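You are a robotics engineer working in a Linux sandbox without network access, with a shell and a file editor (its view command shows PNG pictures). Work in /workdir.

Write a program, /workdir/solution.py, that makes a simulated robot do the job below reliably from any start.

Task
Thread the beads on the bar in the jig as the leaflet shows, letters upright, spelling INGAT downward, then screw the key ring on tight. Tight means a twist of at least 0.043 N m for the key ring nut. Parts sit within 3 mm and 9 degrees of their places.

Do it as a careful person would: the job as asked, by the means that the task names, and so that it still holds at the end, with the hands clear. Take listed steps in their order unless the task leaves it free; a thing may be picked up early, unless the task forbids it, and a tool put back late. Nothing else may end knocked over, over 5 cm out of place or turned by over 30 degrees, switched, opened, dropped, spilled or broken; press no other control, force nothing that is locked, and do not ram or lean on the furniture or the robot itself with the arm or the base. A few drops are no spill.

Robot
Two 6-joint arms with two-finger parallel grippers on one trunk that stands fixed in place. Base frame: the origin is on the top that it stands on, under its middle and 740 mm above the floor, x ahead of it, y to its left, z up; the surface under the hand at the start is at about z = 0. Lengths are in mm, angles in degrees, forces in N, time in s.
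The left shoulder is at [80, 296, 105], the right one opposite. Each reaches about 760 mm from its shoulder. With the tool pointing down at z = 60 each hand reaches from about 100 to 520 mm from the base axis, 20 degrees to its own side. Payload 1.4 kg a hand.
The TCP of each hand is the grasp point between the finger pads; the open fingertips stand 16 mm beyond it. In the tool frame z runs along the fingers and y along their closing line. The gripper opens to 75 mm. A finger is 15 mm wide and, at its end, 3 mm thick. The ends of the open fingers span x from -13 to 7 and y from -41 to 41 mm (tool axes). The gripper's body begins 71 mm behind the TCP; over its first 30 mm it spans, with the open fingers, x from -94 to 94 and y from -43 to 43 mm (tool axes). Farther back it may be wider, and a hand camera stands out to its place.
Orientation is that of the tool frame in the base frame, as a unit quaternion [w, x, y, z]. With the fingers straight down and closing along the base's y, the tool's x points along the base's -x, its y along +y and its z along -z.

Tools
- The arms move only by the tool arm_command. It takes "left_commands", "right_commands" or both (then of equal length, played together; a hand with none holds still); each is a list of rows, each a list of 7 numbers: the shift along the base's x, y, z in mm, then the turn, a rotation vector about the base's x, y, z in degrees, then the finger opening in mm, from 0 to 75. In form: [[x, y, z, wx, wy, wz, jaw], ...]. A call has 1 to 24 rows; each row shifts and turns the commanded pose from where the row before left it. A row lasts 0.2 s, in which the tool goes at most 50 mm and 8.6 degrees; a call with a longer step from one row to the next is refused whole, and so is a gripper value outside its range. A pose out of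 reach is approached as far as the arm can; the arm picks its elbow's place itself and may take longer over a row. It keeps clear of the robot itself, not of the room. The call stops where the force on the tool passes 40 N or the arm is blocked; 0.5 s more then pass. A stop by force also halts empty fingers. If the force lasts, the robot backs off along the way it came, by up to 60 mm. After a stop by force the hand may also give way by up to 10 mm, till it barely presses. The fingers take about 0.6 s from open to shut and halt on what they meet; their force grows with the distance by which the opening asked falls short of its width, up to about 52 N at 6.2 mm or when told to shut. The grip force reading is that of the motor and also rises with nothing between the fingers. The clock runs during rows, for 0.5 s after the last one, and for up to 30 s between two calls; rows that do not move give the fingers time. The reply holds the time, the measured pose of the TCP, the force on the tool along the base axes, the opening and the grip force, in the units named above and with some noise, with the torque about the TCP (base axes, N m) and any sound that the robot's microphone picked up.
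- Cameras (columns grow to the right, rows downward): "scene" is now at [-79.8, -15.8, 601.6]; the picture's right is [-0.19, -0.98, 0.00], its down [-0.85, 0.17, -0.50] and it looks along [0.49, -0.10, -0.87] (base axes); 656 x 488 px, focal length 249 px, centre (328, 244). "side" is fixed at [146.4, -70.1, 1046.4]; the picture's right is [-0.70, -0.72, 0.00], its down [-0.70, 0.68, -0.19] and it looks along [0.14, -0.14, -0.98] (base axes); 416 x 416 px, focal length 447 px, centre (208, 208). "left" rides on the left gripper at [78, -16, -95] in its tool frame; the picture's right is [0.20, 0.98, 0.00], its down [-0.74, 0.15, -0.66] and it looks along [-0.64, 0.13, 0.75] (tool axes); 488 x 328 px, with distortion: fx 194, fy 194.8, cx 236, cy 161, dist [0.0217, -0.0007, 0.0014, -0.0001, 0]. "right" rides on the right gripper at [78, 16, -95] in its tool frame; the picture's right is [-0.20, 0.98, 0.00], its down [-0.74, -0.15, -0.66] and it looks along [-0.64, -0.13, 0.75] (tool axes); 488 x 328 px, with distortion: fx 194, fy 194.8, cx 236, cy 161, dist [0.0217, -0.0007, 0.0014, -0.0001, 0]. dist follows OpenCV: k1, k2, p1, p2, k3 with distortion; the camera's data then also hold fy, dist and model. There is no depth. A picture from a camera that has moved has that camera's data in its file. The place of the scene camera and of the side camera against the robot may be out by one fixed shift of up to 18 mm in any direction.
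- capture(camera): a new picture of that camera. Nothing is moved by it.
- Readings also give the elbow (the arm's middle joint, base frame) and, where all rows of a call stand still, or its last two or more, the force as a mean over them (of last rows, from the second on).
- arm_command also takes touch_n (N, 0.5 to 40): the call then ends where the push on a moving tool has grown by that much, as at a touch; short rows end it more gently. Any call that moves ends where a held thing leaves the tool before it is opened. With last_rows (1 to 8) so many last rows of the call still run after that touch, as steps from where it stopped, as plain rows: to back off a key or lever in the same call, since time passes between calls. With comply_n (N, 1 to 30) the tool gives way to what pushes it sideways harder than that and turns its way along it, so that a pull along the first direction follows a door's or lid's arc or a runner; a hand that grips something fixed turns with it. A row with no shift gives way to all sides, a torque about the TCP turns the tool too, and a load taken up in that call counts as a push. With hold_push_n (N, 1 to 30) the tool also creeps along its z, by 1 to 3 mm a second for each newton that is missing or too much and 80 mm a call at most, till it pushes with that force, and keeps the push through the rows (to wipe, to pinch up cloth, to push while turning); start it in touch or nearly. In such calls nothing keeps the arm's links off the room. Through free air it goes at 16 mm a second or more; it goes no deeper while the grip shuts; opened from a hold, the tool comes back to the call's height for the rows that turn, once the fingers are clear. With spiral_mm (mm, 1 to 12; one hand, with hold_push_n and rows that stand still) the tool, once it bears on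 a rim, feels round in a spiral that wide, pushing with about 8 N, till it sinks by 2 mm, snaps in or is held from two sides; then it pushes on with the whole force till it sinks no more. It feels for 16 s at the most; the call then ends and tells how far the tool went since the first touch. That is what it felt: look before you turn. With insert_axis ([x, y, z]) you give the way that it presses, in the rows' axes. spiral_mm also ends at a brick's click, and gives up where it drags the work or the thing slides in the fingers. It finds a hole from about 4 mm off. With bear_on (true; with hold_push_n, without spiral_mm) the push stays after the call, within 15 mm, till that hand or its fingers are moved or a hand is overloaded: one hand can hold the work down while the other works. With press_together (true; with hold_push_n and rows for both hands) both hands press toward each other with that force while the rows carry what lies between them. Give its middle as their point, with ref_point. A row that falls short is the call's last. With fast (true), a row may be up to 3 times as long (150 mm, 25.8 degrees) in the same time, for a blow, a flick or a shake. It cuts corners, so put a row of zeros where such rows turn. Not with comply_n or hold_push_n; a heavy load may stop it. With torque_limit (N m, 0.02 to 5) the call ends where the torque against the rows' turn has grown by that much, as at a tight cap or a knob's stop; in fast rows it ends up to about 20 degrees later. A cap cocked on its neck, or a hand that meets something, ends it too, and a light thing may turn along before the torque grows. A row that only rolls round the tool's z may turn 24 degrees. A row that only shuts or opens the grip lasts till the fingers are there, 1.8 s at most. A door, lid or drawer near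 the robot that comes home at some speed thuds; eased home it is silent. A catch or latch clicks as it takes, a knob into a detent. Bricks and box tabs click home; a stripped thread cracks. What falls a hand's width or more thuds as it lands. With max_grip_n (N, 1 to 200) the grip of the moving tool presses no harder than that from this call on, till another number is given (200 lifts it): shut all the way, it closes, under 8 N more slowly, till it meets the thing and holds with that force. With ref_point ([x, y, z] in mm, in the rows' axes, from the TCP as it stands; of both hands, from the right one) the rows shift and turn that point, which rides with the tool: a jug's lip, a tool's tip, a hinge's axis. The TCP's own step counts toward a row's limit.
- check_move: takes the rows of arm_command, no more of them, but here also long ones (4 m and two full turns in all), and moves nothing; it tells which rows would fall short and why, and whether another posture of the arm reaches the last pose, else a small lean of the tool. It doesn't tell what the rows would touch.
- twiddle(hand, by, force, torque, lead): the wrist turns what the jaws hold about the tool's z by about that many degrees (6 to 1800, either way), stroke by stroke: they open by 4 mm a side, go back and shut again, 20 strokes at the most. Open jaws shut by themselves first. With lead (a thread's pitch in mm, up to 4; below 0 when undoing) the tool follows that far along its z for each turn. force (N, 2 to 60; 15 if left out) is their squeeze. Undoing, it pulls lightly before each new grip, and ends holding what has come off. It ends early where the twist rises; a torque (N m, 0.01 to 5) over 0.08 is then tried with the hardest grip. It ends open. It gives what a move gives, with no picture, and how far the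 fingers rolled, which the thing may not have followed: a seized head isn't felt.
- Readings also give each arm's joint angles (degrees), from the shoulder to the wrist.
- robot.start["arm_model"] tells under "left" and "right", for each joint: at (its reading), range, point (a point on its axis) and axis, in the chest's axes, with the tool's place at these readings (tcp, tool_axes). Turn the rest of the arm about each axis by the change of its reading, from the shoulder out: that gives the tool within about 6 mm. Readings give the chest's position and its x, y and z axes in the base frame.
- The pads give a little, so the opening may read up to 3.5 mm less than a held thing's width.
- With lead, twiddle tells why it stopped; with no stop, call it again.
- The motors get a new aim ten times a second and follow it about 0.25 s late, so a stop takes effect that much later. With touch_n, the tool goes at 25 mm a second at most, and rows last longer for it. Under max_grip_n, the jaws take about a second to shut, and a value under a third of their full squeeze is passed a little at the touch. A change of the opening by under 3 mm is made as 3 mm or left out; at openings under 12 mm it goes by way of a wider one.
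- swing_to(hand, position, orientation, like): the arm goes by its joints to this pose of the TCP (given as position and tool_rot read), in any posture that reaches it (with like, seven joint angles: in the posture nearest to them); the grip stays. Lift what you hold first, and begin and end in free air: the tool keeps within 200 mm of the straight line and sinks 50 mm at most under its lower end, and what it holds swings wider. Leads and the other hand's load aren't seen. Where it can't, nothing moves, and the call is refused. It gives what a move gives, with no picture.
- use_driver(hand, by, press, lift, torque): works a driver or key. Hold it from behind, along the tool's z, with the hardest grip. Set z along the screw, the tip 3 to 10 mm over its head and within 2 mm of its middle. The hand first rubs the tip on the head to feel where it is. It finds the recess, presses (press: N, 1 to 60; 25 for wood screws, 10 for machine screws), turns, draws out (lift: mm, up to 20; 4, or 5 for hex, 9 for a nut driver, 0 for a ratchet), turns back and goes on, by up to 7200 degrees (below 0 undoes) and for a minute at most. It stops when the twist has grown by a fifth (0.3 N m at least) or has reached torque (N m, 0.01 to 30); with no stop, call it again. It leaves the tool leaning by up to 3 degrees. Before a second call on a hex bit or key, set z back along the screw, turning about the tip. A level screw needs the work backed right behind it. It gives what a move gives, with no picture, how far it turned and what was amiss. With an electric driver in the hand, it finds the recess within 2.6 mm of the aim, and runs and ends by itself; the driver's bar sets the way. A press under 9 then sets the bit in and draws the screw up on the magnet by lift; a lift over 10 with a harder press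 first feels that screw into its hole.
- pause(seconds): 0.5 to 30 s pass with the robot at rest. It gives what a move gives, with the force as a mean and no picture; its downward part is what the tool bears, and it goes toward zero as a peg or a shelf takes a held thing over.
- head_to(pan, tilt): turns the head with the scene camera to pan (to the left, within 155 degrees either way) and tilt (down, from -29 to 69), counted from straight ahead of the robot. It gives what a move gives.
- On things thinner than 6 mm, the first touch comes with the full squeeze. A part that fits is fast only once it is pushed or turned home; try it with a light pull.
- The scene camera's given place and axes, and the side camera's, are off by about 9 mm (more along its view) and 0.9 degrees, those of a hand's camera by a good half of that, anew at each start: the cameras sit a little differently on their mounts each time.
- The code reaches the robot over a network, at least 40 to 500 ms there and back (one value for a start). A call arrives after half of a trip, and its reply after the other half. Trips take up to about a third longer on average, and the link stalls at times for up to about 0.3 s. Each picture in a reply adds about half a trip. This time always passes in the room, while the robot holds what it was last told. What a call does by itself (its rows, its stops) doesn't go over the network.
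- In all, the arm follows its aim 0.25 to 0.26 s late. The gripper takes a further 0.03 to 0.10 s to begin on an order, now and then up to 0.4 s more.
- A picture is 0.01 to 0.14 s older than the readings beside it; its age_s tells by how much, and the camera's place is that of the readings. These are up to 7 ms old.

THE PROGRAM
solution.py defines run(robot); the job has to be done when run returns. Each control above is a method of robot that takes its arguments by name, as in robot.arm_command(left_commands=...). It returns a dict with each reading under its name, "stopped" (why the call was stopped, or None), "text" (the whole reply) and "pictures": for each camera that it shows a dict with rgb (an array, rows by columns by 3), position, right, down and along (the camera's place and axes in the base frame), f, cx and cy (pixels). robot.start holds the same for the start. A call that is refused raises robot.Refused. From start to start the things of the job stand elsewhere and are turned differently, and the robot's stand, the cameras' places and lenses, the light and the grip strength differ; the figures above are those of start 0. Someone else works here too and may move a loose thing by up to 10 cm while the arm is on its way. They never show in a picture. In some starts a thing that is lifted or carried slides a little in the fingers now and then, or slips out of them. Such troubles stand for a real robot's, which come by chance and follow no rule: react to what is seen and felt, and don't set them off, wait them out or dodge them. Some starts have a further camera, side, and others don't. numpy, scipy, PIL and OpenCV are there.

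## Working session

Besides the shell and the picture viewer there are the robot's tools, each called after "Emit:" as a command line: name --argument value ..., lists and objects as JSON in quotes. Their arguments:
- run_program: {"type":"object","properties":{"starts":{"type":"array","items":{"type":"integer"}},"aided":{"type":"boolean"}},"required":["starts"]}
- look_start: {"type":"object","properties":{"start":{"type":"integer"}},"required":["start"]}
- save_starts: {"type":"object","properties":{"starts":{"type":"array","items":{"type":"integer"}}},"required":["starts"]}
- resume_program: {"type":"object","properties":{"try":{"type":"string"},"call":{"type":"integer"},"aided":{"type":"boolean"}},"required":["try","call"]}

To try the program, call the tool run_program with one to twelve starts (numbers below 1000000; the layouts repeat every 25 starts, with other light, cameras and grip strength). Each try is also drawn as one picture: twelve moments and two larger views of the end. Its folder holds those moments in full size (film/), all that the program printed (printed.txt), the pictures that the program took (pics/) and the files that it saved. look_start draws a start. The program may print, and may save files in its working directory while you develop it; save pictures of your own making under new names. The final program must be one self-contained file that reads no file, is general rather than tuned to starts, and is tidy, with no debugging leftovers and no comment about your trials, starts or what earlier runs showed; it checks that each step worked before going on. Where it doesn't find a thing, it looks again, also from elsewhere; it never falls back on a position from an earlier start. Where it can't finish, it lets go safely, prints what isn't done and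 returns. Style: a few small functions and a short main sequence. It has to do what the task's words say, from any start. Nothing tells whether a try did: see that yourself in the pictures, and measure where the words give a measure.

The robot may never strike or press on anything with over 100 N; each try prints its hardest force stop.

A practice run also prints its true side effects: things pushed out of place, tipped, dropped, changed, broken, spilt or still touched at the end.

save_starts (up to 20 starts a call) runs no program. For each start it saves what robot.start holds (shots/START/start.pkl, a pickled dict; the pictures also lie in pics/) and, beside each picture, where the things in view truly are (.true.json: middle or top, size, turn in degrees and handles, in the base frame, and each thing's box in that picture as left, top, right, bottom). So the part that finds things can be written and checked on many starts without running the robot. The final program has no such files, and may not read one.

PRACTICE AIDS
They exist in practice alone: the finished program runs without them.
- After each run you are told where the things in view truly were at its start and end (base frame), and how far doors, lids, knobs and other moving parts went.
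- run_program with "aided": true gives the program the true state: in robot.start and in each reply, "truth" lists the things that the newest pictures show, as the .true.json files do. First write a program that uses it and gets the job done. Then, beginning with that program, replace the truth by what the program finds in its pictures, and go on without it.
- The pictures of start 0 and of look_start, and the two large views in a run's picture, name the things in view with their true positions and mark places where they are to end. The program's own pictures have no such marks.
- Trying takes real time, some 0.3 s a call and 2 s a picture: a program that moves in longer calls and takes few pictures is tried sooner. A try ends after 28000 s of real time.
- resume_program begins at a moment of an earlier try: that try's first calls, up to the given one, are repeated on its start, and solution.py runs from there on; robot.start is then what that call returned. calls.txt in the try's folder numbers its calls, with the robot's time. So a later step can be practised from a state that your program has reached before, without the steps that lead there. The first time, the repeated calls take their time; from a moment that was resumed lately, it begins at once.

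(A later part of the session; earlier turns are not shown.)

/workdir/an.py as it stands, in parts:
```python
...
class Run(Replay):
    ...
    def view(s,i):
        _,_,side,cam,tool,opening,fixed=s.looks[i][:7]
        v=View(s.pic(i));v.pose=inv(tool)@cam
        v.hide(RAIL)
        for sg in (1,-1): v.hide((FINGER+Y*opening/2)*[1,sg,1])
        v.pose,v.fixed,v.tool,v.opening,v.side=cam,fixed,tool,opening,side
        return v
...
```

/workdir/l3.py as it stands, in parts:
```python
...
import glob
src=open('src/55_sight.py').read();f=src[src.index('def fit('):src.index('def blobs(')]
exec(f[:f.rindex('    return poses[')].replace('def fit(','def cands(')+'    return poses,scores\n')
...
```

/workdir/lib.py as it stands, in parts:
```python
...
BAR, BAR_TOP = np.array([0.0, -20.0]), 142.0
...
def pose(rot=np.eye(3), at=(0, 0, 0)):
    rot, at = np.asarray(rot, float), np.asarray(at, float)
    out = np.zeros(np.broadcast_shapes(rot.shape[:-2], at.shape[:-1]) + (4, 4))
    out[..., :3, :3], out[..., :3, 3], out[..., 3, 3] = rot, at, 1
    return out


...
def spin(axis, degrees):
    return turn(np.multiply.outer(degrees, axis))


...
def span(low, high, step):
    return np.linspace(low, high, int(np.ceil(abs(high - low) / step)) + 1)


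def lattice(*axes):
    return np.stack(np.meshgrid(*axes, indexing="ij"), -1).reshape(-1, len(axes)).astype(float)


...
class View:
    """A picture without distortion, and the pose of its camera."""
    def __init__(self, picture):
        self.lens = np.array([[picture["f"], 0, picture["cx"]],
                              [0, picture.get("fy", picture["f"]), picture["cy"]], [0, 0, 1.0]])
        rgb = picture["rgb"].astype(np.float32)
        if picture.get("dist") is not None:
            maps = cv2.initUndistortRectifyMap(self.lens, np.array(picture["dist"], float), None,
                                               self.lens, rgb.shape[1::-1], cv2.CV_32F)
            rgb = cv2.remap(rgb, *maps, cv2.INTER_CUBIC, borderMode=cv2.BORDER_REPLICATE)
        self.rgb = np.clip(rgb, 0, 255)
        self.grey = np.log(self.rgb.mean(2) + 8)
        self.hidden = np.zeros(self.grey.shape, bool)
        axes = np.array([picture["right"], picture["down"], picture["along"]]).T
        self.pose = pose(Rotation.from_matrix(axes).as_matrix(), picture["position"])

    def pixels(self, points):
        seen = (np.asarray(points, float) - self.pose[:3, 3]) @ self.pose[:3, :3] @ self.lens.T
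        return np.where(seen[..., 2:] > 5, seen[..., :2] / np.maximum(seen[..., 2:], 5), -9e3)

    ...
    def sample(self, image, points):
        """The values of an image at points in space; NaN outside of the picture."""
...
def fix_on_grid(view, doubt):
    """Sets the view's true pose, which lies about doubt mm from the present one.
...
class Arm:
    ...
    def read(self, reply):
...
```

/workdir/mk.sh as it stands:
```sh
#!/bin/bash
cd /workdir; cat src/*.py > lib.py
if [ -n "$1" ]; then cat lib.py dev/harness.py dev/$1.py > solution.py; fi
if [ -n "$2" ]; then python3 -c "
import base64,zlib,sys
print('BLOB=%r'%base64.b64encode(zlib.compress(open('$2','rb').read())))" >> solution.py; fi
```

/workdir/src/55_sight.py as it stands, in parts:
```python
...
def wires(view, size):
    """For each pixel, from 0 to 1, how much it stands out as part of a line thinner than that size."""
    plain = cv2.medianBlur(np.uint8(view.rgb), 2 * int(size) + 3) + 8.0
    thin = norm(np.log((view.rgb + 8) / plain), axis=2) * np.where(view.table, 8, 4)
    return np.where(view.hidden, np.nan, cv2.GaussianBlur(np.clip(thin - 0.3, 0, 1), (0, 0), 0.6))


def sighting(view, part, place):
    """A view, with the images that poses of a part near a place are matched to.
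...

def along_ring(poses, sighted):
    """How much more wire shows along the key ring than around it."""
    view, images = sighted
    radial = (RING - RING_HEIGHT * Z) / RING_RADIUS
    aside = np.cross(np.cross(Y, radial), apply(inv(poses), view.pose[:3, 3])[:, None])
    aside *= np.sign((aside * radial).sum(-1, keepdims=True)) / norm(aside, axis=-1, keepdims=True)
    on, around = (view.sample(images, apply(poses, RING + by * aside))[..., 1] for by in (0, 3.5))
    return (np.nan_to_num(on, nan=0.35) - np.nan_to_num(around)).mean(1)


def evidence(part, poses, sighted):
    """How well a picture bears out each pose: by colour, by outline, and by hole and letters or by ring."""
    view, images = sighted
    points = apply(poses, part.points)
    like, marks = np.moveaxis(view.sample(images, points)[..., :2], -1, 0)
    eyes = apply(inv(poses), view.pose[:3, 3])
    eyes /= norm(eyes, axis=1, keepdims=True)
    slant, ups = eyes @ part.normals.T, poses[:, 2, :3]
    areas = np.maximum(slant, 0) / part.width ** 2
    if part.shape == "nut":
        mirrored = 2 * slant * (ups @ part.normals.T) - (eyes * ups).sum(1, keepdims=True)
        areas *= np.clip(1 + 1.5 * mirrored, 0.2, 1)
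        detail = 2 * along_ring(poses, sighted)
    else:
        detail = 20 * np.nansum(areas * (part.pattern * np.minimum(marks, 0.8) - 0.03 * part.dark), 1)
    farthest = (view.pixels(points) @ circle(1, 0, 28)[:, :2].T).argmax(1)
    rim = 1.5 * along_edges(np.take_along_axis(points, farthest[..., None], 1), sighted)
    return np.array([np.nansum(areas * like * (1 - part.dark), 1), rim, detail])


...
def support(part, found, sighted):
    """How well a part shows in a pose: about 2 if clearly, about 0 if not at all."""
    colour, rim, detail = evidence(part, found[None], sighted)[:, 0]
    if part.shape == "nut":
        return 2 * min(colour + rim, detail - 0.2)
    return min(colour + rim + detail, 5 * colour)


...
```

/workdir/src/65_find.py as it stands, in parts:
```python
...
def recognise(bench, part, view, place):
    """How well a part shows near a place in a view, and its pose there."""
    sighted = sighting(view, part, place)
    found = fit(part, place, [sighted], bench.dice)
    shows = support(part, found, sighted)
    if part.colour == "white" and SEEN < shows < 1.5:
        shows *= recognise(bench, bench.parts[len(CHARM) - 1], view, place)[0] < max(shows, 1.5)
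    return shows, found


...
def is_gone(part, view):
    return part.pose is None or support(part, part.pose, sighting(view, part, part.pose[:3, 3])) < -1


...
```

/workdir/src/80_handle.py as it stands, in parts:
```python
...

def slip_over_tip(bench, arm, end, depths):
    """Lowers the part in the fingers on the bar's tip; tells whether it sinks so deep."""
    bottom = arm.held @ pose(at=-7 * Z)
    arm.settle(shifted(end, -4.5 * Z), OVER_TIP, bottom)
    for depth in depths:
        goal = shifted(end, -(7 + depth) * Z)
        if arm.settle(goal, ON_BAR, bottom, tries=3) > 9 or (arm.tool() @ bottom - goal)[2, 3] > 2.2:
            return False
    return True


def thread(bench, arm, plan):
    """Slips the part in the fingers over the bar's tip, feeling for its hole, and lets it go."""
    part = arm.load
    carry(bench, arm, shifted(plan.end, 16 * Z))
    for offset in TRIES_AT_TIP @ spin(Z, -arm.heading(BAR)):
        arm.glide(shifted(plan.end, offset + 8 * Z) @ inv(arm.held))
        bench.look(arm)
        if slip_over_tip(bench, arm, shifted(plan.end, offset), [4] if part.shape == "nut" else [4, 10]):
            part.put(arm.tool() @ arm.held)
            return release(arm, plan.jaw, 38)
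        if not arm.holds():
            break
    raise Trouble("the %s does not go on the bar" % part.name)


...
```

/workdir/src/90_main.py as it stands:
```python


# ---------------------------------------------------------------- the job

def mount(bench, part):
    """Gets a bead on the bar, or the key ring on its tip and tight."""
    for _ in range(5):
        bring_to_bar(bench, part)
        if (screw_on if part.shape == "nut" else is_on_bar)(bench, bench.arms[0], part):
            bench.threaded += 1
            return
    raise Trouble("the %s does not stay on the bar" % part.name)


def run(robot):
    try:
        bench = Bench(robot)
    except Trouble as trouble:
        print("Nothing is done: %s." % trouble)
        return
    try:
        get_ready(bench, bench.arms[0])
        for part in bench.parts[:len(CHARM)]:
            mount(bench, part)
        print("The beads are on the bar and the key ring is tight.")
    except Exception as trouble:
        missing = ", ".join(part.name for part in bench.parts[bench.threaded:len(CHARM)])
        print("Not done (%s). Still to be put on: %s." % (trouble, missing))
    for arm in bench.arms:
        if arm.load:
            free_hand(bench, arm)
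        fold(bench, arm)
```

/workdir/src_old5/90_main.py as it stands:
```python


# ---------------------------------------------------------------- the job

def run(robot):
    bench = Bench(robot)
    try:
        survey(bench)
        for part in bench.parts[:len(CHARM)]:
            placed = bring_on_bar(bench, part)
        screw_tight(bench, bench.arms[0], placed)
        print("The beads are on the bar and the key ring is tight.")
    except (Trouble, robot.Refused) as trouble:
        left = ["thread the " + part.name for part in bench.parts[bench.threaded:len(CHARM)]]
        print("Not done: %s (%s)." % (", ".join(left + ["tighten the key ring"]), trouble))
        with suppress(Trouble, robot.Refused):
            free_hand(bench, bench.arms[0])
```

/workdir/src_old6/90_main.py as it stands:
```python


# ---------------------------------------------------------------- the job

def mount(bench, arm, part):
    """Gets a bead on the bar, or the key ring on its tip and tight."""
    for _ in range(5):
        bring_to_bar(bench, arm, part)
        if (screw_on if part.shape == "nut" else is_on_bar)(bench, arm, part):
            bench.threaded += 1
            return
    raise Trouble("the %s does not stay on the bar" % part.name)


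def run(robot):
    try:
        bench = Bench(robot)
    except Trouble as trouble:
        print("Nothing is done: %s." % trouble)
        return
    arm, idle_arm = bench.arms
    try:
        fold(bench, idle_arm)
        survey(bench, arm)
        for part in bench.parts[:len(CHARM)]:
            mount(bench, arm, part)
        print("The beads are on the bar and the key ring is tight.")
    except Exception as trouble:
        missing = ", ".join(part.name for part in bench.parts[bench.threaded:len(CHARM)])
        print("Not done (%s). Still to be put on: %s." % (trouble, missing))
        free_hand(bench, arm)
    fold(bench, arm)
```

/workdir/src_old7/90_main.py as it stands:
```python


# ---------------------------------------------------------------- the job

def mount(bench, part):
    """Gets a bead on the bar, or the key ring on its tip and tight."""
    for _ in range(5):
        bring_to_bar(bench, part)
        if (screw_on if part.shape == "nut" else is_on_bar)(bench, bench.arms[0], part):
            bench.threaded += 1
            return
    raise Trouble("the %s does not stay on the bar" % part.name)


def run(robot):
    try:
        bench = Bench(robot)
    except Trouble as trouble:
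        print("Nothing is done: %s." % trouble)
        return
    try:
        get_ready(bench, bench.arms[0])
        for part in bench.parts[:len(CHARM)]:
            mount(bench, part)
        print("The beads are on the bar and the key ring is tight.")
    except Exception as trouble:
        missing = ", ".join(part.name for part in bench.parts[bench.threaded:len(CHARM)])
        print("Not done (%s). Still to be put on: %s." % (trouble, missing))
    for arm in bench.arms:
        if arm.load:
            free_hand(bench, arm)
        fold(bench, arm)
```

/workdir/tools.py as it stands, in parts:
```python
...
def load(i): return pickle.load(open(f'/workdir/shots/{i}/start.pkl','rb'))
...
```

View /workdir/tmp/m.png

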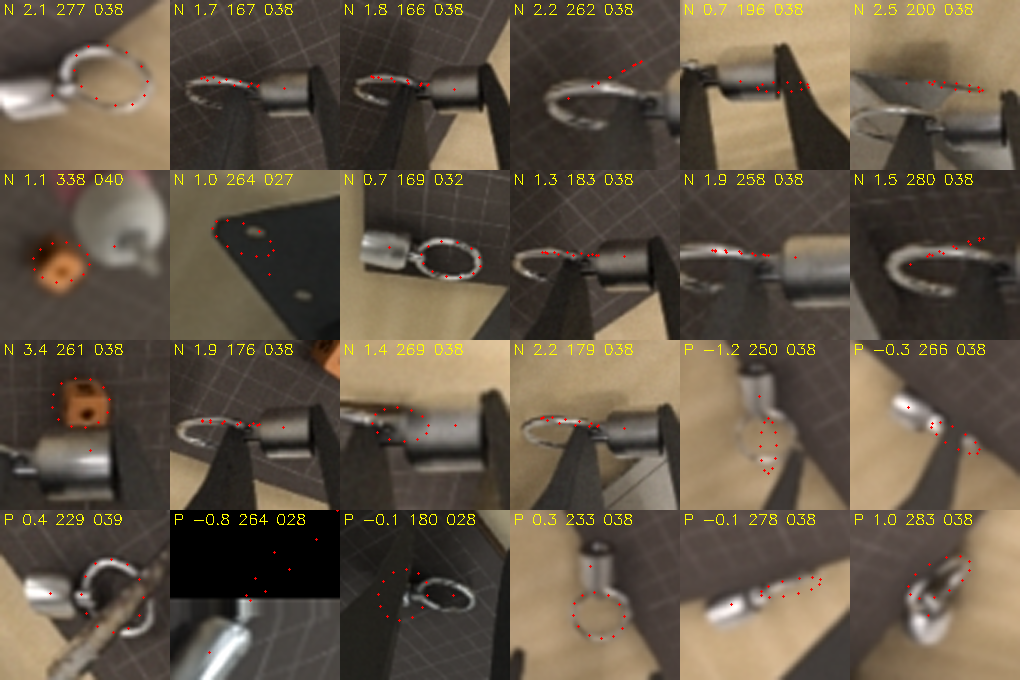

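```bash
cd /workdir && python3 - <<'E'
import re
def sub(f,a,b):
    s=open(f).read();assert s.count(a)==1,(f,a,s.count(a));open(f,'w').write(s.replace(a,b))
f='src/55_sight.py'
sub(f,"""    thin = norm(np.log((view.rgb + 8) / plain), axis=2) * np.where(view.table, 8, 4)
""","""    thin = norm(np.log((view.rgb + 8) / plain), axis=2) * np.where(view.table, 8, 4) * ~view.clutter
""")
sub(f,'''def along_ring(poses, sighted):
    """How much more wire shows along the key ring than around it."""''','''def along_ring(poses, sighted, unseen):
    """How much more wire shows along the key ring than around it; what is out of sight counts as told."""''')
sub(f,"np.nan_to_num(on, nan=0.35)","np.nan_to_num(on, nan=unseen)")
sub(f,"detail = 2 * along_ring(poses, sighted)","detail = 2 * along_ring(poses, sighted, 0.35)")
sub(f,"        return 2 * min(colour + rim, detail - 0.2)","        return 0.7 * (colour + rim) + 6 * (along_ring(found[None], sighted, 0)[0] - 0.24)")
f='src/65_find.py'
sub(f,"[0] < max(shows, 1.5)","[0] < 1.5")
sub(f,"""    return part.pose is None or support(part, part.pose, sighting(view, part, part.pose[:3, 3])) < -1""",
"""    return part.pose is None or evidence(part, part.pose[None], sighting(view, part, part.pose[:3, 3]))[0, 0] < -0.25""")
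f='src/80_handle.py'
sub(f,"def slip_over_tip(bench, arm, end, depths):","def slip_over_tip(arm, end, depths):")
sub(f,"if slip_over_tip(bench, arm, shifted","if slip_over_tip(arm, shifted")
import glob
for f in sorted(glob.glob('src/*.py')):
    s=open(f).read().rstrip('\n')+('\n' if f.endswith('90_main.py') else '\n\n\n');open(f,'w').write(s)
E
./mk.sh full; python3 lint.py; grep -n "slip_over_tip" dev/*.py; cat dev/full.py | head -60
```

```text
once: []
attrs never read set()
undefined {'trouble'}
1561 lines; >120: [] >110: 15
blank runs [1295, 1296, 1462, 1463, 1526, 1527]
dev/full.py:20:for n in 'get_ready locate examine recognise inspect find approach take carry set_down slip_over_tip thread is_on_bar free_hand best_plan mount regrip turn_hand screw_on'.split(): traced(n)

import functools
EV=[]
def plain(x):
    if isinstance(x,Part): return dict(name=x.name,pose=x.pose)
    if isinstance(x,Arm): return dict(side=x.side,tool=x.tool(),held=x.held,q=x.q,opening=x.opening,load=x.load and x.load.name)
    if isinstance(x,Plan): return tuple(x)
    if isinstance(x,(np.ndarray,float,int,bool,str,np.floating,np.bool_)): return x
    if isinstance(x,tuple): return tuple(map(plain,x))
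def traced(name):
    f=globals()[name]
    @functools.wraps(f)
    def g(*a,**k):
        R=ROBOT[0];i=len(R.log)-1;before=[plain(x) for x in a];t=time.process_time()
        try:
            r=f(*a,**k);R.note('call',name,i,before,[plain(x) for x in a],plain(r),None,time.process_time()-t);return r
        except Exception as e:
            R.note('call',name,i,before,[plain(x) for x in a],None,repr(e),time.process_time()-t);raise
    globals()[name]=g
for n in 'get_ready locate examine recognise inspect find approach take carry set_down slip_over_tip thread is_on_bar free_hand best_plan mount regrip turn_hand screw_on'.split(): traced(n)
ROBOT=[None]
def main(robot):
    ROBOT[0]=robot;job(robot)
    print('calls',len(robot.log),'cpu',round(time.process_time()))
```

```bash
cd /workdir && sed -n 1288,1300p lib.py; sed -n 1456,1466p lib.py; cat lint.py | tail -12; cat rep.py
```

```text
    for planner in (plan_threading, plan_moving, plan_pinching):
        plans.append(planner(bench, arm, part))
        if plans[-1].ease > EASY:
            break
    plan = max(plans, key=lambda plan: plan.ease)
    if plan.ease <= 0:
        raise Trouble("there is no way to take the " + part.name)
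    return plan




# ---------------------------------------------------------------- handling
        with suppress(Trouble):
            view = bench.look_at(arm, place, 150, aside)
            view.board, view.clutter = ~view.hidden, view.hidden
            sighted = sighting(view, bead, place)
            if support(bead, poses[evidence(bead, poses, sighted).sum(0).argmax()], sighted) > SEEN:
                return True
    return False




for f in ast.walk(t):
    if isinstance(f,ast.FunctionDef):
        st={n.id for n in ast.walk(f) if isinstance(n,ast.Name) and isinstance(n.ctx,ast.Store)}|{a.arg for a in f.args.args}
        ld={n.id for n in ast.walk(f) if isinstance(n,ast.Name) and isinstance(n.ctx,ast.Load)}
        if st-ld-{'_','self'}: print(f.name,'unused',st-ld-{'_','self'})
        if f.end_lineno-f.lineno>24: print('long',f.name,f.end_lineno-f.lineno)
at_ld={n.attr for n in ast.walk(t) if isinstance(n,ast.Attribute) and isinstance(n.ctx,ast.Load)}
print('attrs never read',{n.attr for n in ast.walk(t) if isinstance(n,ast.Attribute) and isinstance(n.ctx,ast.Store)}-at_ld)
import builtins
print('undefined',{n.id for n in ast.walk(t) if isinstance(n,ast.Name) and isinstance(n.ctx,ast.Load)}-names-set(dir(builtins)))
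L=s.split('\n');print(len(L),'lines; >120:',[i+1 for i,l in enumerate(L) if len(l)>120],'>110:',sum(len(l)>110 for l in L))
print('blank runs',[i for i in range(len(L)-3) if not(L[i] or L[i+1] or L[i+2])])
from an import *
import glob
for d in sorted(glob.glob('runs/%s*'%sys.argv[1])):
    if not os.path.exists(d+'/log.pkl'): print(d,'no log');continue
    R=Run(d[5:]);n=len(R.log)-1;o=[]
    for k,z,m in zip(KEYS,(42,56,70,84,98,112,126,154),(60,90,90,90,90,90,1,1)):
        t=R.true(n,k);ok=t and norm(t['at']-[*BAR,z])<3
        o.append(f"{(t['yaw']+m/2)%m-m/2:.0f}"+(f"/t{t['tilt']}" if t['tilt']>3 else '') if ok else f"{k}:{t and t['at']}")
    st=[R.log[n[0]][2]['stopped'] or '' for n in R.calls if n[2]=='turn_hand' and 'torque_limit' in R.log[n[0]][1]]
    print(d[5:],n,'yaws',' '.join(o),'| strokes',''.join('T' if 'torque' in s else 'x' if s else '.' for s in st),'| takes',sum(n[2]=='take' for n in R.calls),'tips',''.join('01'[bool(n[6])] for n in R.calls if n[2]=='slip_over_tip'))
    for c in R.calls:
        if c[7] and c[2] in('approach','take','thread','set_down','find','best_plan','is_on_bar','screw_on'): print('   ',c[3],c[0],c[2],c[7][9:-2])
        if c[2]=='is_on_bar' and c[6] is False: print('   ',c[0],'not on bar',R.true(c[0],c[4][2]['name'])['at'])
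```

```bash
cd /workdir && python3 - <<'E'
import glob
for f in sorted(glob.glob('src/*.py')):
    s=open(f).read().strip('\n')+('\n' if f.endswith('90_main.py') else '\n\n\n');open(f,'w').write(s)
E
./mk.sh full; python3 lint.py; cp -r src src_old8; df -h /workdir | tail -1; du -sh runs
```

```text
once: []
attrs never read set()
undefined {'trouble'}
1555 lines; >120: [] >110: 15
blank runs []
/dev/vda        252G  4.4G   77G   6% /
2.3G	runs
```

Emit:
run_program --starts '[129,132,133,134]' --aided true

```text
start 129: the program ran to its end; ended at 1265 s after 513 calls; force stops 0; side effects: none; picture: runs/041_start129/film.png
truly, at the start (base frame, mm): red flower bead middle [267.0, 20.0, 15.0], turned 36.0 degrees; purple letter bead middle [430.0, 30.0, 15.0], turned 105.0 degrees; blue letter bead middle [100.0, 34.0, 7.0], turned 178.0 degrees; green letter bead middle [274.0, 188.0, 15.0], turned -100.0 degrees; yellow letter bead middle [206.0, 30.0, 15.0], turned 56.0 degrees; pink letter bead middle [491.0, 161.0, 15.0], turned -3.0 degrees; white round bead middle [307.0, -10.0, 15.0], turned 114.0 degrees; key ring nut middle [215.0, 125.0, 15.0], turned 164.0 degrees; orange letter bead middle [407.0, 88.0, 15.0], turned -138.0 degrees; charm bar middle [290.0, 71.0, 76.0], turned -135.0 degrees; bead board middle [304.0, 57.0, 15.0], turned -135.0 degrees; teal letter bead middle [223.0, -88.0, 15.0], turned -145.0 degrees; bead charm leaflet middle [538.0, -94.0, 133.0], turned -140.0 degrees
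truly, at the end (base frame, mm): red flower bead middle [290.0, 71.0, 42.0], turned 54.0 degrees; purple letter bead middle [289.0, 71.0, 56.0], turned 130.0 degrees; blue letter bead middle [289.0, 71.0, 70.0], turned -138.0 degrees; green letter bead middle [289.0, 71.0, 84.0], turned -137.0 degrees; yellow letter bead middle [289.0, 71.0, 98.0], turned 42.0 degrees; pink letter bead middle [290.0, 71.0, 112.0], turned -47.0 degrees; white round bead middle [289.0, 71.0, 126.0], turned 95.0 degrees; key ring nut middle [290.0, 71.0, 154.0], turned -48.0 degrees; charm bar middle [290.0, 71.0, 76.0], turned -138.0 degrees; teal letter bead middle [223.0, -88.0, 15.0], turned -145.0 degrees; bead board middle [304.0, 57.0, 15.0], turned -135.0 degrees; orange letter bead middle [407.0, 88.0, 15.0], turned -138.0 degrees
Trying again: the left arm was stopped: stopped in row 21 (left hand): the held thing left the tool; the commanded pose is now the measured one.
The beads are on the bar and the key ring is tight.
calls 514 cpu 162

start 132: the program ran to its end; ended at 1016 s after 424 calls; force stops 0; side effects: none; picture: runs/041_start132/film.png
truly, at the start (base frame, mm): red flower bead middle [582.0, -252.0, 15.0], turned -18.0 degrees; purple letter bead middle [482.0, -233.0, 15.0], turned -116.0 degrees; blue letter bead middle [442.0, -421.0, 15.0], turned 74.0 degrees; green letter bead middle [215.0, 34.0, 15.0], turned 130.0 degrees; yellow letter bead middle [546.0, -226.0, 15.0], turned 53.0 degrees; pink letter bead middle [358.0, -117.0, 15.0], turned 123.0 degrees; white round bead middle [297.0, -112.0, 15.0], turned 173.0 degrees; key ring nut middle [586.0, -347.0, 15.0], turned -85.0 degrees; charm bar middle [354.0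, -205.0, 76.0], turned -45.0 degrees; bead board middle [368.0, -191.0, 15.0], turned -45.0 degrees; teal letter bead middle [513.0, -272.0, 15.0], turned -55.0 degrees; orange letter bead middle [336.0, -88.0, 15.0], turned -48.0 degrees; bead charm leaflet middle [545.0, 19.0, 133.0], turned -45.0 degrees
truly, at the end (base frame, mm): red flower bead middle [353.0, -205.0, 42.0], turned -55.0 degrees; purple letter bead middle [353.0, -205.0, 56.0], turned -141.0 degrees; blue letter bead middle [354.0, -205.0, 70.0], turned 39.0 degrees; green letter bead middle [354.0, -205.0, 84.0], turned 128.0 degrees; yellow letter bead middle [354.0, -205.0, 98.0], turned 38.0 degrees; pink letter bead middle [354.0, -205.0, 112.0], turned -142.0 degrees; white round bead middle [354.0, -205.0, 126.0], turned 170.0 degrees; key ring nut middle [354.0, -205.0, 154.0], turned -167.0 degrees; charm bar middle [354.0, -205.0, 76.0], turned -48.0 degrees; bead board middle [368.0, -191.0, 15.0], turned -45.0 degrees; teal letter bead middle [513.0, -272.0, 15.0], turned -55.0 degrees; orange letter bead middle [336.0, -88.0, 15.0], turned -48.0 degrees; bead charm leaflet middle [545.0, 19.0, 133.0], turned -45.0 degrees
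The beads are on the bar and the key ring is tight.
calls 425 cpu 127

start 133: the program ran to its end; ended at 1130 s after 417 calls; force stops 0; side effects: none; picture: runs/041_start133/film.png
truly, at the start (base frame, mm): red flower bead middle [289.0, -175.0, 15.0], turned 107.0 degrees; purple letter bead middle [397.0, -76.0, 15.0], turned -136.0 degrees; blue letter bead middle [459.0, -482.0, 7.0], turned -149.0 degrees; green letter bead middle [134.0, -36.0, 15.0], turned -87.0 degrees; yellow letter bead middle [255.0, -154.0, 15.0], turned 28.0 degrees; pink letter bead middle [229.0, -81.0, 15.0], turned 174.0 degrees; white round bead middle [389.0, -13.0, 7.0], turned 68.0 degrees; key ring nut middle [507.0, -419.0, 15.0], turned -98.0 degrees; charm bar middle [354.0, -205.0, 76.0], turned -45.0 degrees; teal letter bead middle [513.0, -272.0, 15.0], turned -55.0 degrees; bead board middle [368.0, -191.0, 15.0], turned -45.0 degrees; orange letter bead middle [336.0, -88.0, 15.0], turned -48.0 degrees; bead charm leaflet middle [524.0, 12.0, 133.0], turned -41.0 degrees
truly, at the end (base frame, mm): red flower bead middle [354.0, -206.0, 42.0], turned 11.0 degrees; purple letter bead middle [354.0, -206.0, 56.0], turned -138.0 degrees; blue letter bead middle [354.0, -205.0, 70.0], turned 39.0 degrees; green letter bead middle [353.0, -205.0, 84.0], turned -140.0 degrees; yellow letter bead middle [354.0, -205.0, 98.0], turned 40.0 degrees; pink letter bead middle [354.0, -206.0, 112.0], turned 130.0 degrees; white round bead middle [354.0, -206.0, 126.0], turned 76.0 degrees; key ring nut middle [354.0, -205.0, 154.0], turned -168.0 degrees; charm bar middle [354.0, -205.0, 76.0], turned -48.0 degrees; bead board middle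 [368.0, -191.0, 15.0], turned -45.0 degrees; orange letter bead middle [336.0, -88.0, 15.0], turned -48.0 degrees; teal letter bead middle [513.0, -272.0, 15.0], turned -55.0 degrees; bead charm leaflet middle [524.0, 12.0, 133.0], turned -41.0 degrees
The beads are on the bar and the key ring is tight.
calls 418 cpu 142

start 134: the program ran to its end; ended at 965 s after 419 calls; force stops 0; side effects: none; picture: runs/041_start134/film.png
truly, at the start (base frame, mm): red flower bead middle [418.0, -329.0, 15.0], turned -136.0 degrees; purple letter bead middle [259.0, -88.0, 15.0], turned -99.0 degrees; blue letter bead middle [383.0, -397.0, 7.0], turned -149.0 degrees; green letter bead middle [447.0, -109.0, 15.0], turned 63.0 degrees; yellow letter bead middle [215.0, -62.0, 15.0], turned -151.0 degrees; pink letter bead middle [338.0, -153.0, 15.0], turned 118.0 degrees; white round bead middle [232.0, -191.0, 15.0], turned -103.0 degrees; key ring nut middle [504.0, -457.0, 9.0], turned -110.0 degrees; charm bar middle [354.0, -205.0, 76.0], turned -45.0 degrees; teal letter bead middle [513.0, -272.0, 15.0], turned -55.0 degrees; bead board middle [368.0, -191.0, 15.0], turned -45.0 degrees; orange letter bead middle [336.0, -88.0, 15.0], turned -48.0 degrees; bead charm leaflet middle [591.0, -29.0, 133.0], turned -43.0 degrees
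truly, at the end (base frame, mm): red flower bead middle [354.0, -206.0, 42.0], turned -165.0 degrees; purple letter bead middle [353.0, -206.0, 56.0], turned -137.0 degrees; blue letter bead middle [353.0, -206.0, 70.0], turned -140.0 degrees; green letter bead middle [353.0, -206.0, 84.0], turned 130.0 degrees; yellow letter bead middle [353.0, -206.0, 98.0], turned -140.0 degrees; pink letter bead middle [353.0, -206.0, 112.0], turned 132.0 degrees; white round bead middle [354.0, -206.0, 126.0], turned -93.0 degrees; key ring nut middle [354.0, -205.0, 154.0], turned 13.0 degrees; charm bar middle [354.0, -205.0, 76.0], turned -48.0 degrees; bead board middle [368.0, -191.0, 15.0], turned -45.0 degrees; orange letter bead middle [336.0, -89.0, 15.0], turned -48.0 degrees; teal letter bead middle [513.0, -272.0, 15.0], turned -55.0 degrees
The beads are on the bar and the key ring is tight.
calls 420 cpu 121
```

```bash
cd /workdir && python3 rep.py 041; cp lib.py solution.py
```

```text
041_start129 513 yaws 9 -5 -3 -2 -3 -2 0 0 | strokes ............TT | takes 15 tips 11111111
    34 35 thread the left arm was stopped: stopped in row 21 (left hand): the held thing left the tool; the commanded pose is now the measured one
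041_start132 424 yaws -10 -6 -6 -7 -7 -7 0 0 | strokes ............TT | takes 9 tips 11111111
041_start133 417 yaws -4 -3 -6 -5 -5 -5 0/t180 0 | strokes ............TT | takes 10 tips 11111111
041_start134 419 yaws 0 -2 -5 -5 -5 -3 0 0 | strokes ............TT | takes 9 tips 11111111
```

Emit:
run_program --starts '[143,135,136,137]'

```text
start 143: the simulator could not run this start; take another

start 135: the program ran to its end; ended at 1114 s after 407 calls; force stops 0; side effects: none; picture: runs/042_start135/film.png
truly, at the start (base frame, mm): red flower bead middle [378.0, -112.0, 15.0], turned 99.0 degrees; purple letter bead middle [210.0, -18.0, 15.0], turned 92.0 degrees; blue letter bead middle [380.0, -320.0, 15.0], turned 122.0 degrees; green letter bead middle [341.0, -45.0, 15.0], turned -169.0 degrees; yellow letter bead middle [337.0, -103.0, 15.0], turned -157.0 degrees; pink letter bead middle [101.0, -12.0, 15.0], turned -141.0 degrees; white round bead middle [206.0, -124.0, 15.0], turned -169.0 degrees; key ring nut middle [314.0, -264.0, 15.0], turned -64.0 degrees; teal letter bead middle [477.0, -237.0, 15.0], turned -55.0 degrees; charm bar middle [318.0, -170.0, 76.0], turned -45.0 degrees; bead board middle [332.0, -156.0, 15.0], turned -45.0 degrees; orange letter bead middle [301.0, -53.0, 15.0], turned -48.0 degrees; bead charm leaflet middle [543.0, -21.0, 133.0], turned -47.0 degrees
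truly, at the end (base frame, mm): red flower bead middle [319.0, -170.0, 42.0], turned 128.0 degrees; purple letter bead middle [318.0, -170.0, 56.0], turned 125.0 degrees; blue letter bead middle [318.0, -170.0, 70.0], turned 131.0 degrees; green letter bead middle [318.0, -170.0, 84.0], turned -138.0 degrees; yellow letter bead middle [318.0, -170.0, 98.0], turned -138.0 degrees; pink letter bead middle [319.0, -170.0, 112.0], turned -138.0 degrees; white round bead middle [318.0, -170.0, 126.0], turned -170.0 degrees; key ring nut middle [318.0, -170.0, 154.0], turned -168.0 degrees; charm bar middle [318.0, -170.0, 76.0], turned -48.0 degrees; bead board middle [332.0, -156.0, 15.0], turned -45.0 degrees; orange letter bead middle [301.0, -53.0, 15.0], turned -48.0 degrees; teal letter bead middle [477.0, -237.0, 15.0], turned -55.0 degrees
Trying again: the right arm was stopped: stopped in row 6 (right hand): the held thing left the tool; the commanded pose is now the measured one.
The beads are on the bar and the key ring is tight.

start 136: the simulator could not run this start; take another

start 137: the program ran to its end; ended at 1355 s after 497 calls; force stops 0; side effects: none; picture: runs/042_start137/film.png
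truly, at the start (base frame, mm): red flower bead middle [371.0, -142.0, 8.0], turned 178.0 degrees; purple letter bead middle [216.0, 118.0, 15.0], turned -19.0 degrees; blue letter bead middle [309.0, 153.0, 15.0], turned 105.0 degrees; green letter bead middle [182.0, 428.0, 15.0], turned 74.0 degrees; yellow letter bead middle [376.0, 222.0, 15.0], turned -42.0 degrees; pink letter bead middle [332.0, 78.0, 15.0], turned 78.0 degrees; white round bead middle [303.0, 339.0, 15.0], turned -90.0 degrees; key ring nut middle [198.0, 8.0, 15.0], turned -40.0 degrees; orange letter bead middle [325.0, 250.0, 15.0], turned -93.0 degrees; bead charm leaflet middle [535.0, 242.0, 133.0], turned -89.0 degrees; charm bar middle [255.0, 155.0, 76.0], turned -90.0 degrees; bead board middle [275.0, 155.0, 15.0], turned -90.0 degrees; teal letter bead middle [320.0, -5.0, 15.0], turned -100.0 degrees
truly, at the end (base frame, mm): red flower bead middle [254.0, 155.0, 42.0], turned -92.0 degrees; purple letter bead middle [255.0, 155.0, 56.0], turned 90.0 degrees; blue letter bead middle [254.0, 155.0, 70.0], turned 90.0 degrees; green letter bead middle [255.0, 155.0, 84.0], turned 91.0 degrees; yellow letter bead middle [254.0, 155.0, 98.0], turned -4.0 degrees; pink letter bead middle [254.0, 155.0, 112.0], turned 86.0 degrees; white round bead middle [255.0, 155.0, 126.0], turned -92.0 degrees; key ring nut middle [255.0, 155.0, 154.0], turned -31.0 degrees; orange letter bead middle [325.0, 250.0, 15.0], turned -93.0 degrees; charm bar middle [255.0, 155.0, 76.0], turned -93.0 degrees; bead board middle [275.0, 155.0, 15.0], turned -90.0 degrees; bead charm leaflet middle [535.0, 242.0, 133.0], turned -89.0 degrees
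The beads are on the bar and the key ring is tight.
```

View /workdir/runs/042_start135/film.png

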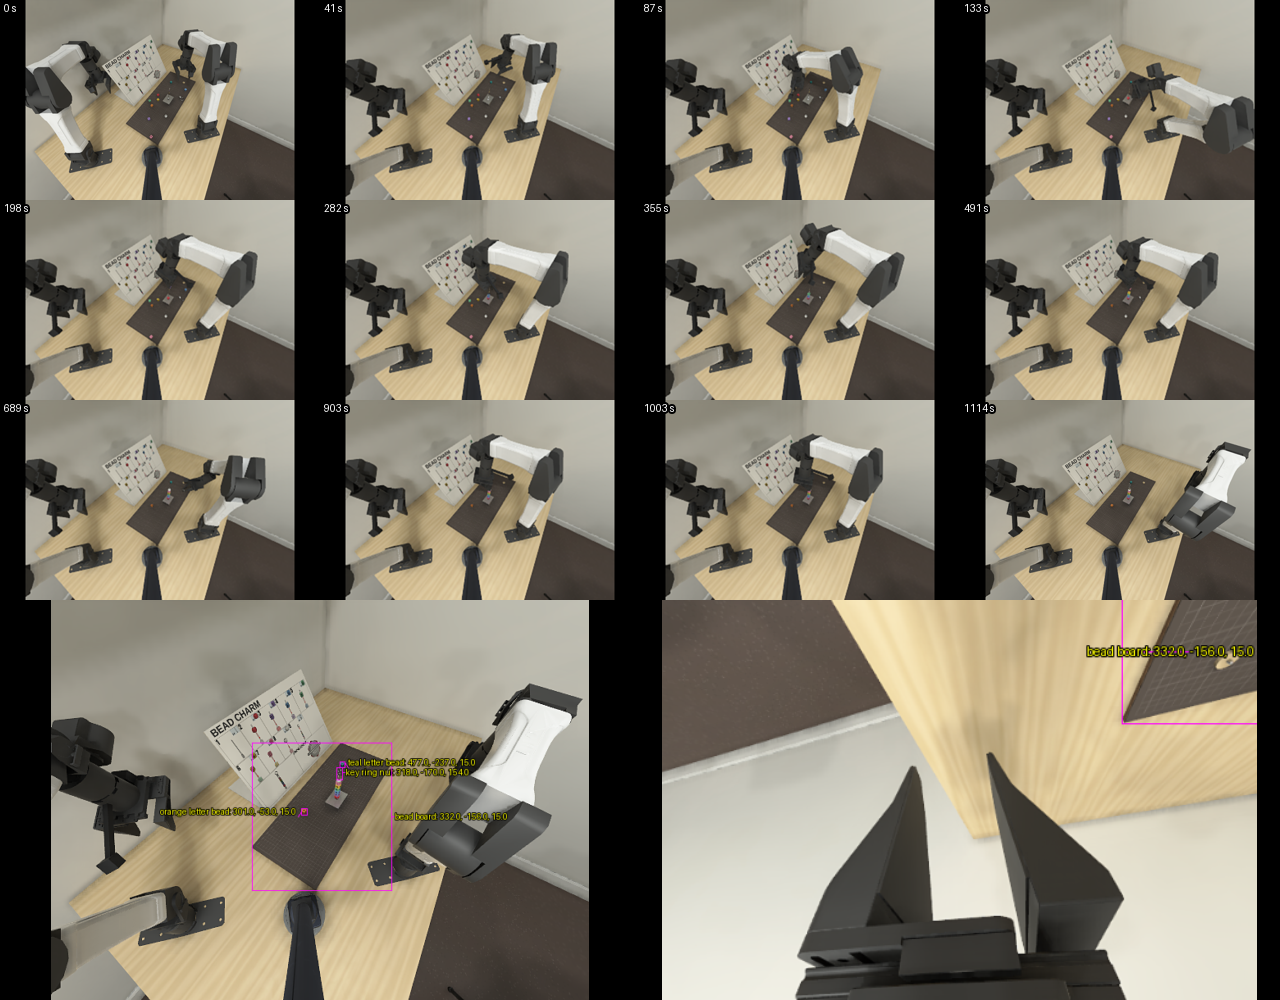

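```bash
cd /workdir && ls runs/042_start135 runs/042_start135/film; ls runs/042_start135/pics | tail -8; cat runs/042_start135/printed.txt | tail -5; tail -12 runs/042_start135/calls.txt | cut -c1-200
```

```text
runs/042_start135:
calls.txt
film
film.png
pics
printed.txt
solution.py

runs/042_start135/film:
00_0s.png
01_41s.png
02_87s.png
03_133s.png
04_198s.png
05_282s.png
06_355s.png
07_491s.png
08_689s.png
09_903s.png
10_1003s.png
11_1114s.png
429_right.json
429_right.png
438_right.json
438_right.png
447_right.json
447_right.png
452_right.json
452_right.png
Trying again: the right arm was stopped: stopped in row 6 (right hand): the held thing left the tool; the commanded pose is now the measured one.
The beads are on the bar and the key ring is tight.
396 1080.6 s arm_command
397 1088.3 s arm_command
398 1089.9 s arm_command
399 1092.6 s arm_command
400 1093.0 s capture
401 1095.1 s arm_command
402 1097.0 s arm_command
403 1100.0 s arm_command
404 1101.5 s arm_command
405 1104.8 s arm_command
406 1108.1 s arm_command
407 1113.8 s arm_command
```

```bash
cd /workdir && cat runs/042_start135/pics/452_right.json | head -c 600; echo; cat > stack.py <<'E'
# stack.py RUN:x,y ... : the best late hand picture of the stack for each run
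import sys,glob,json,cv2,numpy as np
ims=[]
for arg in sys.argv[1:]:
    run,xy=arg.split(':');x,y=map(float,xy.split(','))
    d=glob.glob(f'runs/*{run}')[-1]
    fs=sorted(glob.glob(d+'/pics/*t.json'),key=lambda f:int(f.split('/')[-1].split('_')[0]))
    cands=[]
    for f in fs:
        c=json.load(open(f));R=np.array([c['right'],c['down'],c['along']]);p=np.array(c['position'])
        P=np.array([[x,y,z] for z in(35,84,133)],float);L=(P-p)@R.T
        if (L[:,2]<20).any(): continue
        px=L[:,:2]/L[:,2:]*c['f']+[c['cx'],c['cy']]
        if (px<10).any() or (px[:,0]>478).any() or (px[:,1]>200).any(): continue
        im=cv2.imread(f[:-4]+'png');hsv=cv2.cvtColor(im,cv2.COLOR_BGR2HSV)
        u=(px[2]-px[0]);n=np.linalg.norm(u);u/=n;s=330/n/1.25
        M=np.array([[-u[1],u[0]],[-u[0],-u[1]]])*s;M=np.c_[M,np.array([70,175])-M@px[1]]
        crop=cv2.warpAffine(im,M,(140,350),flags=cv2.INTER_CUBIC)
        h=cv2.cvtColor(crop,cv2.COLOR_BGR2HSV).astype(int);col=(h[...,1]>110)&(h[...,2]>60)
        yellow=(col&(h[...,0]>20)&(h[...,0]<35)&(h[...,1]>160))[60:200].sum();green=(col&(h[...,0]>45)&(h[...,0]<85))[100:260].sum()
        cands.append((int(f.split('/')[-1].split('_')[0]),n,crop,min(yellow,green)))
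    cands=[c for c in cands if c[3]>150]
    last=cands[-1][0]
    late=sorted([c for c in cands[-9:]],key=lambda c:-c[1])[:2]
    for i,n,crop,_ in late:
        crop=np.uint8(np.clip(crop*(200/np.percentile(crop,97)),0,255))
        cv2.putText(crop,f'{run[-3:]} #{i}',(2,12),0,0.45,(0,255,255));ims.append(crop)
while len(ims)%8 and len(ims)>8: ims.append(0*ims[0])
cv2.imwrite('tmp/m.png',np.vstack([np.hstack(ims[i:i+8]) for i in range(0,len(ims),8)]))
E
python3 stack.py 042_start135:318,-170 042_start137:255,155
```

```text
{"position": [235.1, -174.5, 240.8], "right": [0.0041, 0.9999, -0.0137], "down": [0.7065, 0.0069, 0.7077], "along": [0.7077, -0.0126, -0.7063], "f": 194.0, "cx": 236.0, "cy": 161.0, "fy": 194.8, "dist": [0.0217, -0.0007, 0.0014, -0.0001, 0], "model": "radial", "age_s": 0.133}Traceback (most recent call last):
  File "/workdir/stack.py", line 23, in <module>
    last=cands[-1][0]
         ~~~~~^^^^
IndexError: list index out of range
```

View /workdir/tmp/m.png

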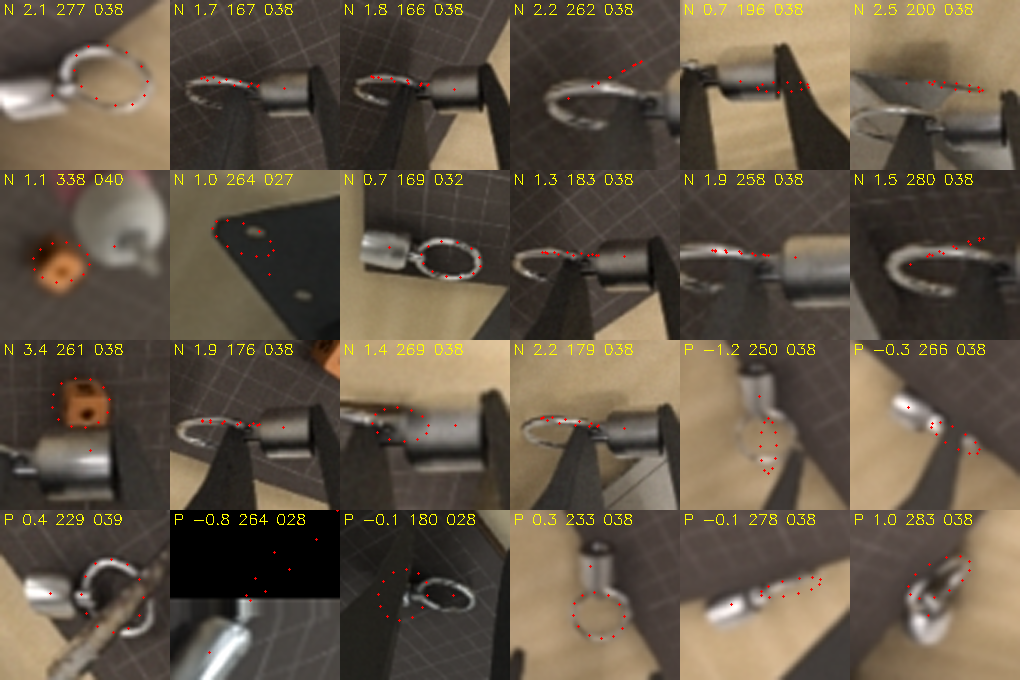

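```bash
cd /workdir && ls runs/042_start135/pics | wc -l; ls runs/042_start135/pics/*.png | sed 's/.*\///' | tr '\n' ' ' | cut -c1-900; python3 - <<'E'
import glob,cv2,numpy as np
fs=sorted(glob.glob('/workdir/runs/042_start135/pics/*t.png'),key=lambda f:int(f.split('/')[-1].split('_')[0]))[-12:]
ims=[cv2.resize(cv2.imread(f),(325,218)) for f in fs]
cv2.imwrite('/workdir/tmp/m.png',np.vstack([np.hstack(ims[i:i+4]) for i in range(0,12,4)]))
E
```

```text
210
000_left.png 000_right.png 000_scene.png 000_side.png 005_right.png 007_right.png 010_right.png 013_right.png 015_right.png 018_right.png 021_right.png 023_right.png 026_right.png 027_right.png 031_right.png 035_right.png 039_right.png 042_right.png 046_right.png 050_right.png 052_right.png 064_right.png 069_right.png 072_right.png 076_right.png 078_right.png 082_right.png 087_right.png 089_right.png 107_right.png 109_right.png 112_right.png 114_right.png 116_right.png 120_right.png 123_right.png 126_right.png 135_right.png 137_right.png 139_right.png 142_right.png 144_right.png 147_right.png 152_right.png 154_right.png 164_right.png 168_right.png 171_right.png 174_right.png 176_right.png 179_right.png 183_right.png 185_right.png 199_right.png 202_right.png 206_right.png 209_right.png 211_right.png 215_right.png 219_right.png 221_right.png 231_right.png 233_right.png 235_right.png 239_ri
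```

View /workdir/tmp/m.png

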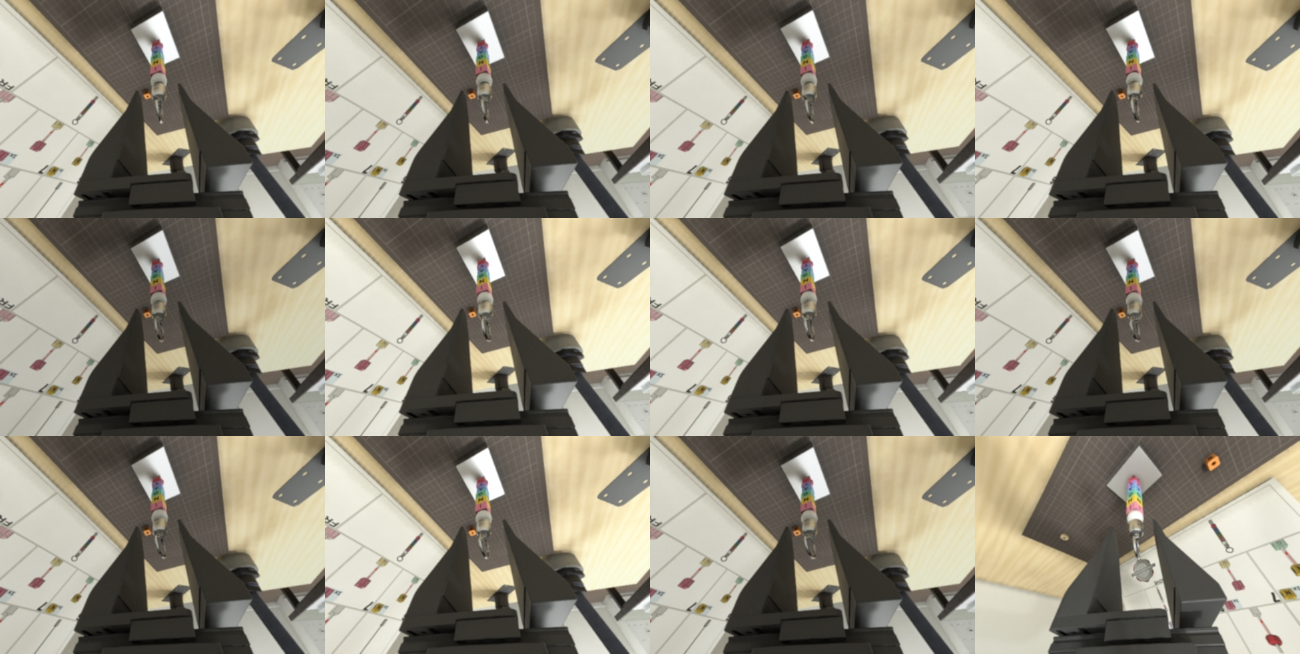

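```bash
cd /workdir && cat > stack.py <<'E'
# stack.py RUN:x,y,yaw ... (true board middle and turn): rectified side of the stack from late hand pictures
import sys,glob,json
from lib import *
ims=[]
for arg in sys.argv[1:]:
    run,xy=arg.split(':');x,y,yaw=map(float,xy.split(','))
    d=sorted(glob.glob(f'runs/*{run}'))[-1];board=pose(spin(Z,yaw),(x,y,0))
    fs=sorted(glob.glob(d+'/pics/*t.json'),key=lambda f:int(f.split('/')[-1].split('_')[0]))[-36:]
    cands=[]
    for f in fs:
        c=json.load(open(f));c['rgb']=cv2.imread(f[:-4]+'png')[...,::-1];v=View(c);v.pose=inv(board)@v.pose
        px=v.pixels([[*BAR,z] for z in(42,126)])
        if (px<5).any() or (px[:,0]>480).any() or (px[:,1]>190).any(): continue
        v.hidden[170:]=True
        try: fix_on_grid(v,12)
        except Trouble: continue
        for k in range(4):
            R=spin(Z,90*k-3)
            P=(lattice([7],span(-9,9,0.25),span(135,33,0.25))@R.T+[*BAR,0]).reshape(73,-1,3).swapaxes(0,1)
            q=v.pixels(P[[120,120,300],[10,60,10]]);a,b=q[1]-q[0],q[2]-q[0];area=a[0]*b[1]-a[1]*b[0]
            im=np.nan_to_num(v.sample(v.rgb,P));pink=im[70:110,20:50].mean((0,1))
            if pink[0]>1.15*pink[1] and pink[2]>0.95*pink[1]: cands.append((area,f.split('/')[-1][:3],im))
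    cands.sort(key=lambda c:-c[0]);seen=[]
    for area,i,im in cands:
        if all(abs(area/s-1)>0.06 for s in seen) and len(seen)<2:
            seen.append(area);im=np.uint8(np.clip(im*(235/np.percentile(im,97)),0,255))[...,::-1].copy()
            cv2.putText(im,f'{run[-3:]}#{i}',(1,11),0,0.4,(0,0,255));ims.append(np.pad(im,((0,0),(0,4),(0,0))))
cv2.imwrite('tmp/m.png',np.hstack(ims))
E
python3 stack.py 042_start135:332,-156,-45 042_start137:275,155,-90
```

```text
(no output)
```

View /workdir/tmp/m.png

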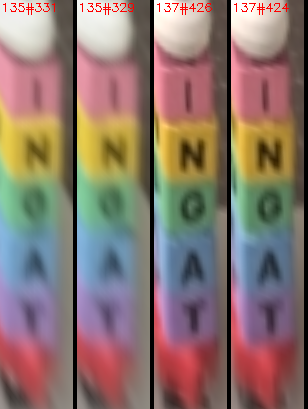

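```bash
cd /workdir && ./mk.sh full
```

```text
(no output)
```

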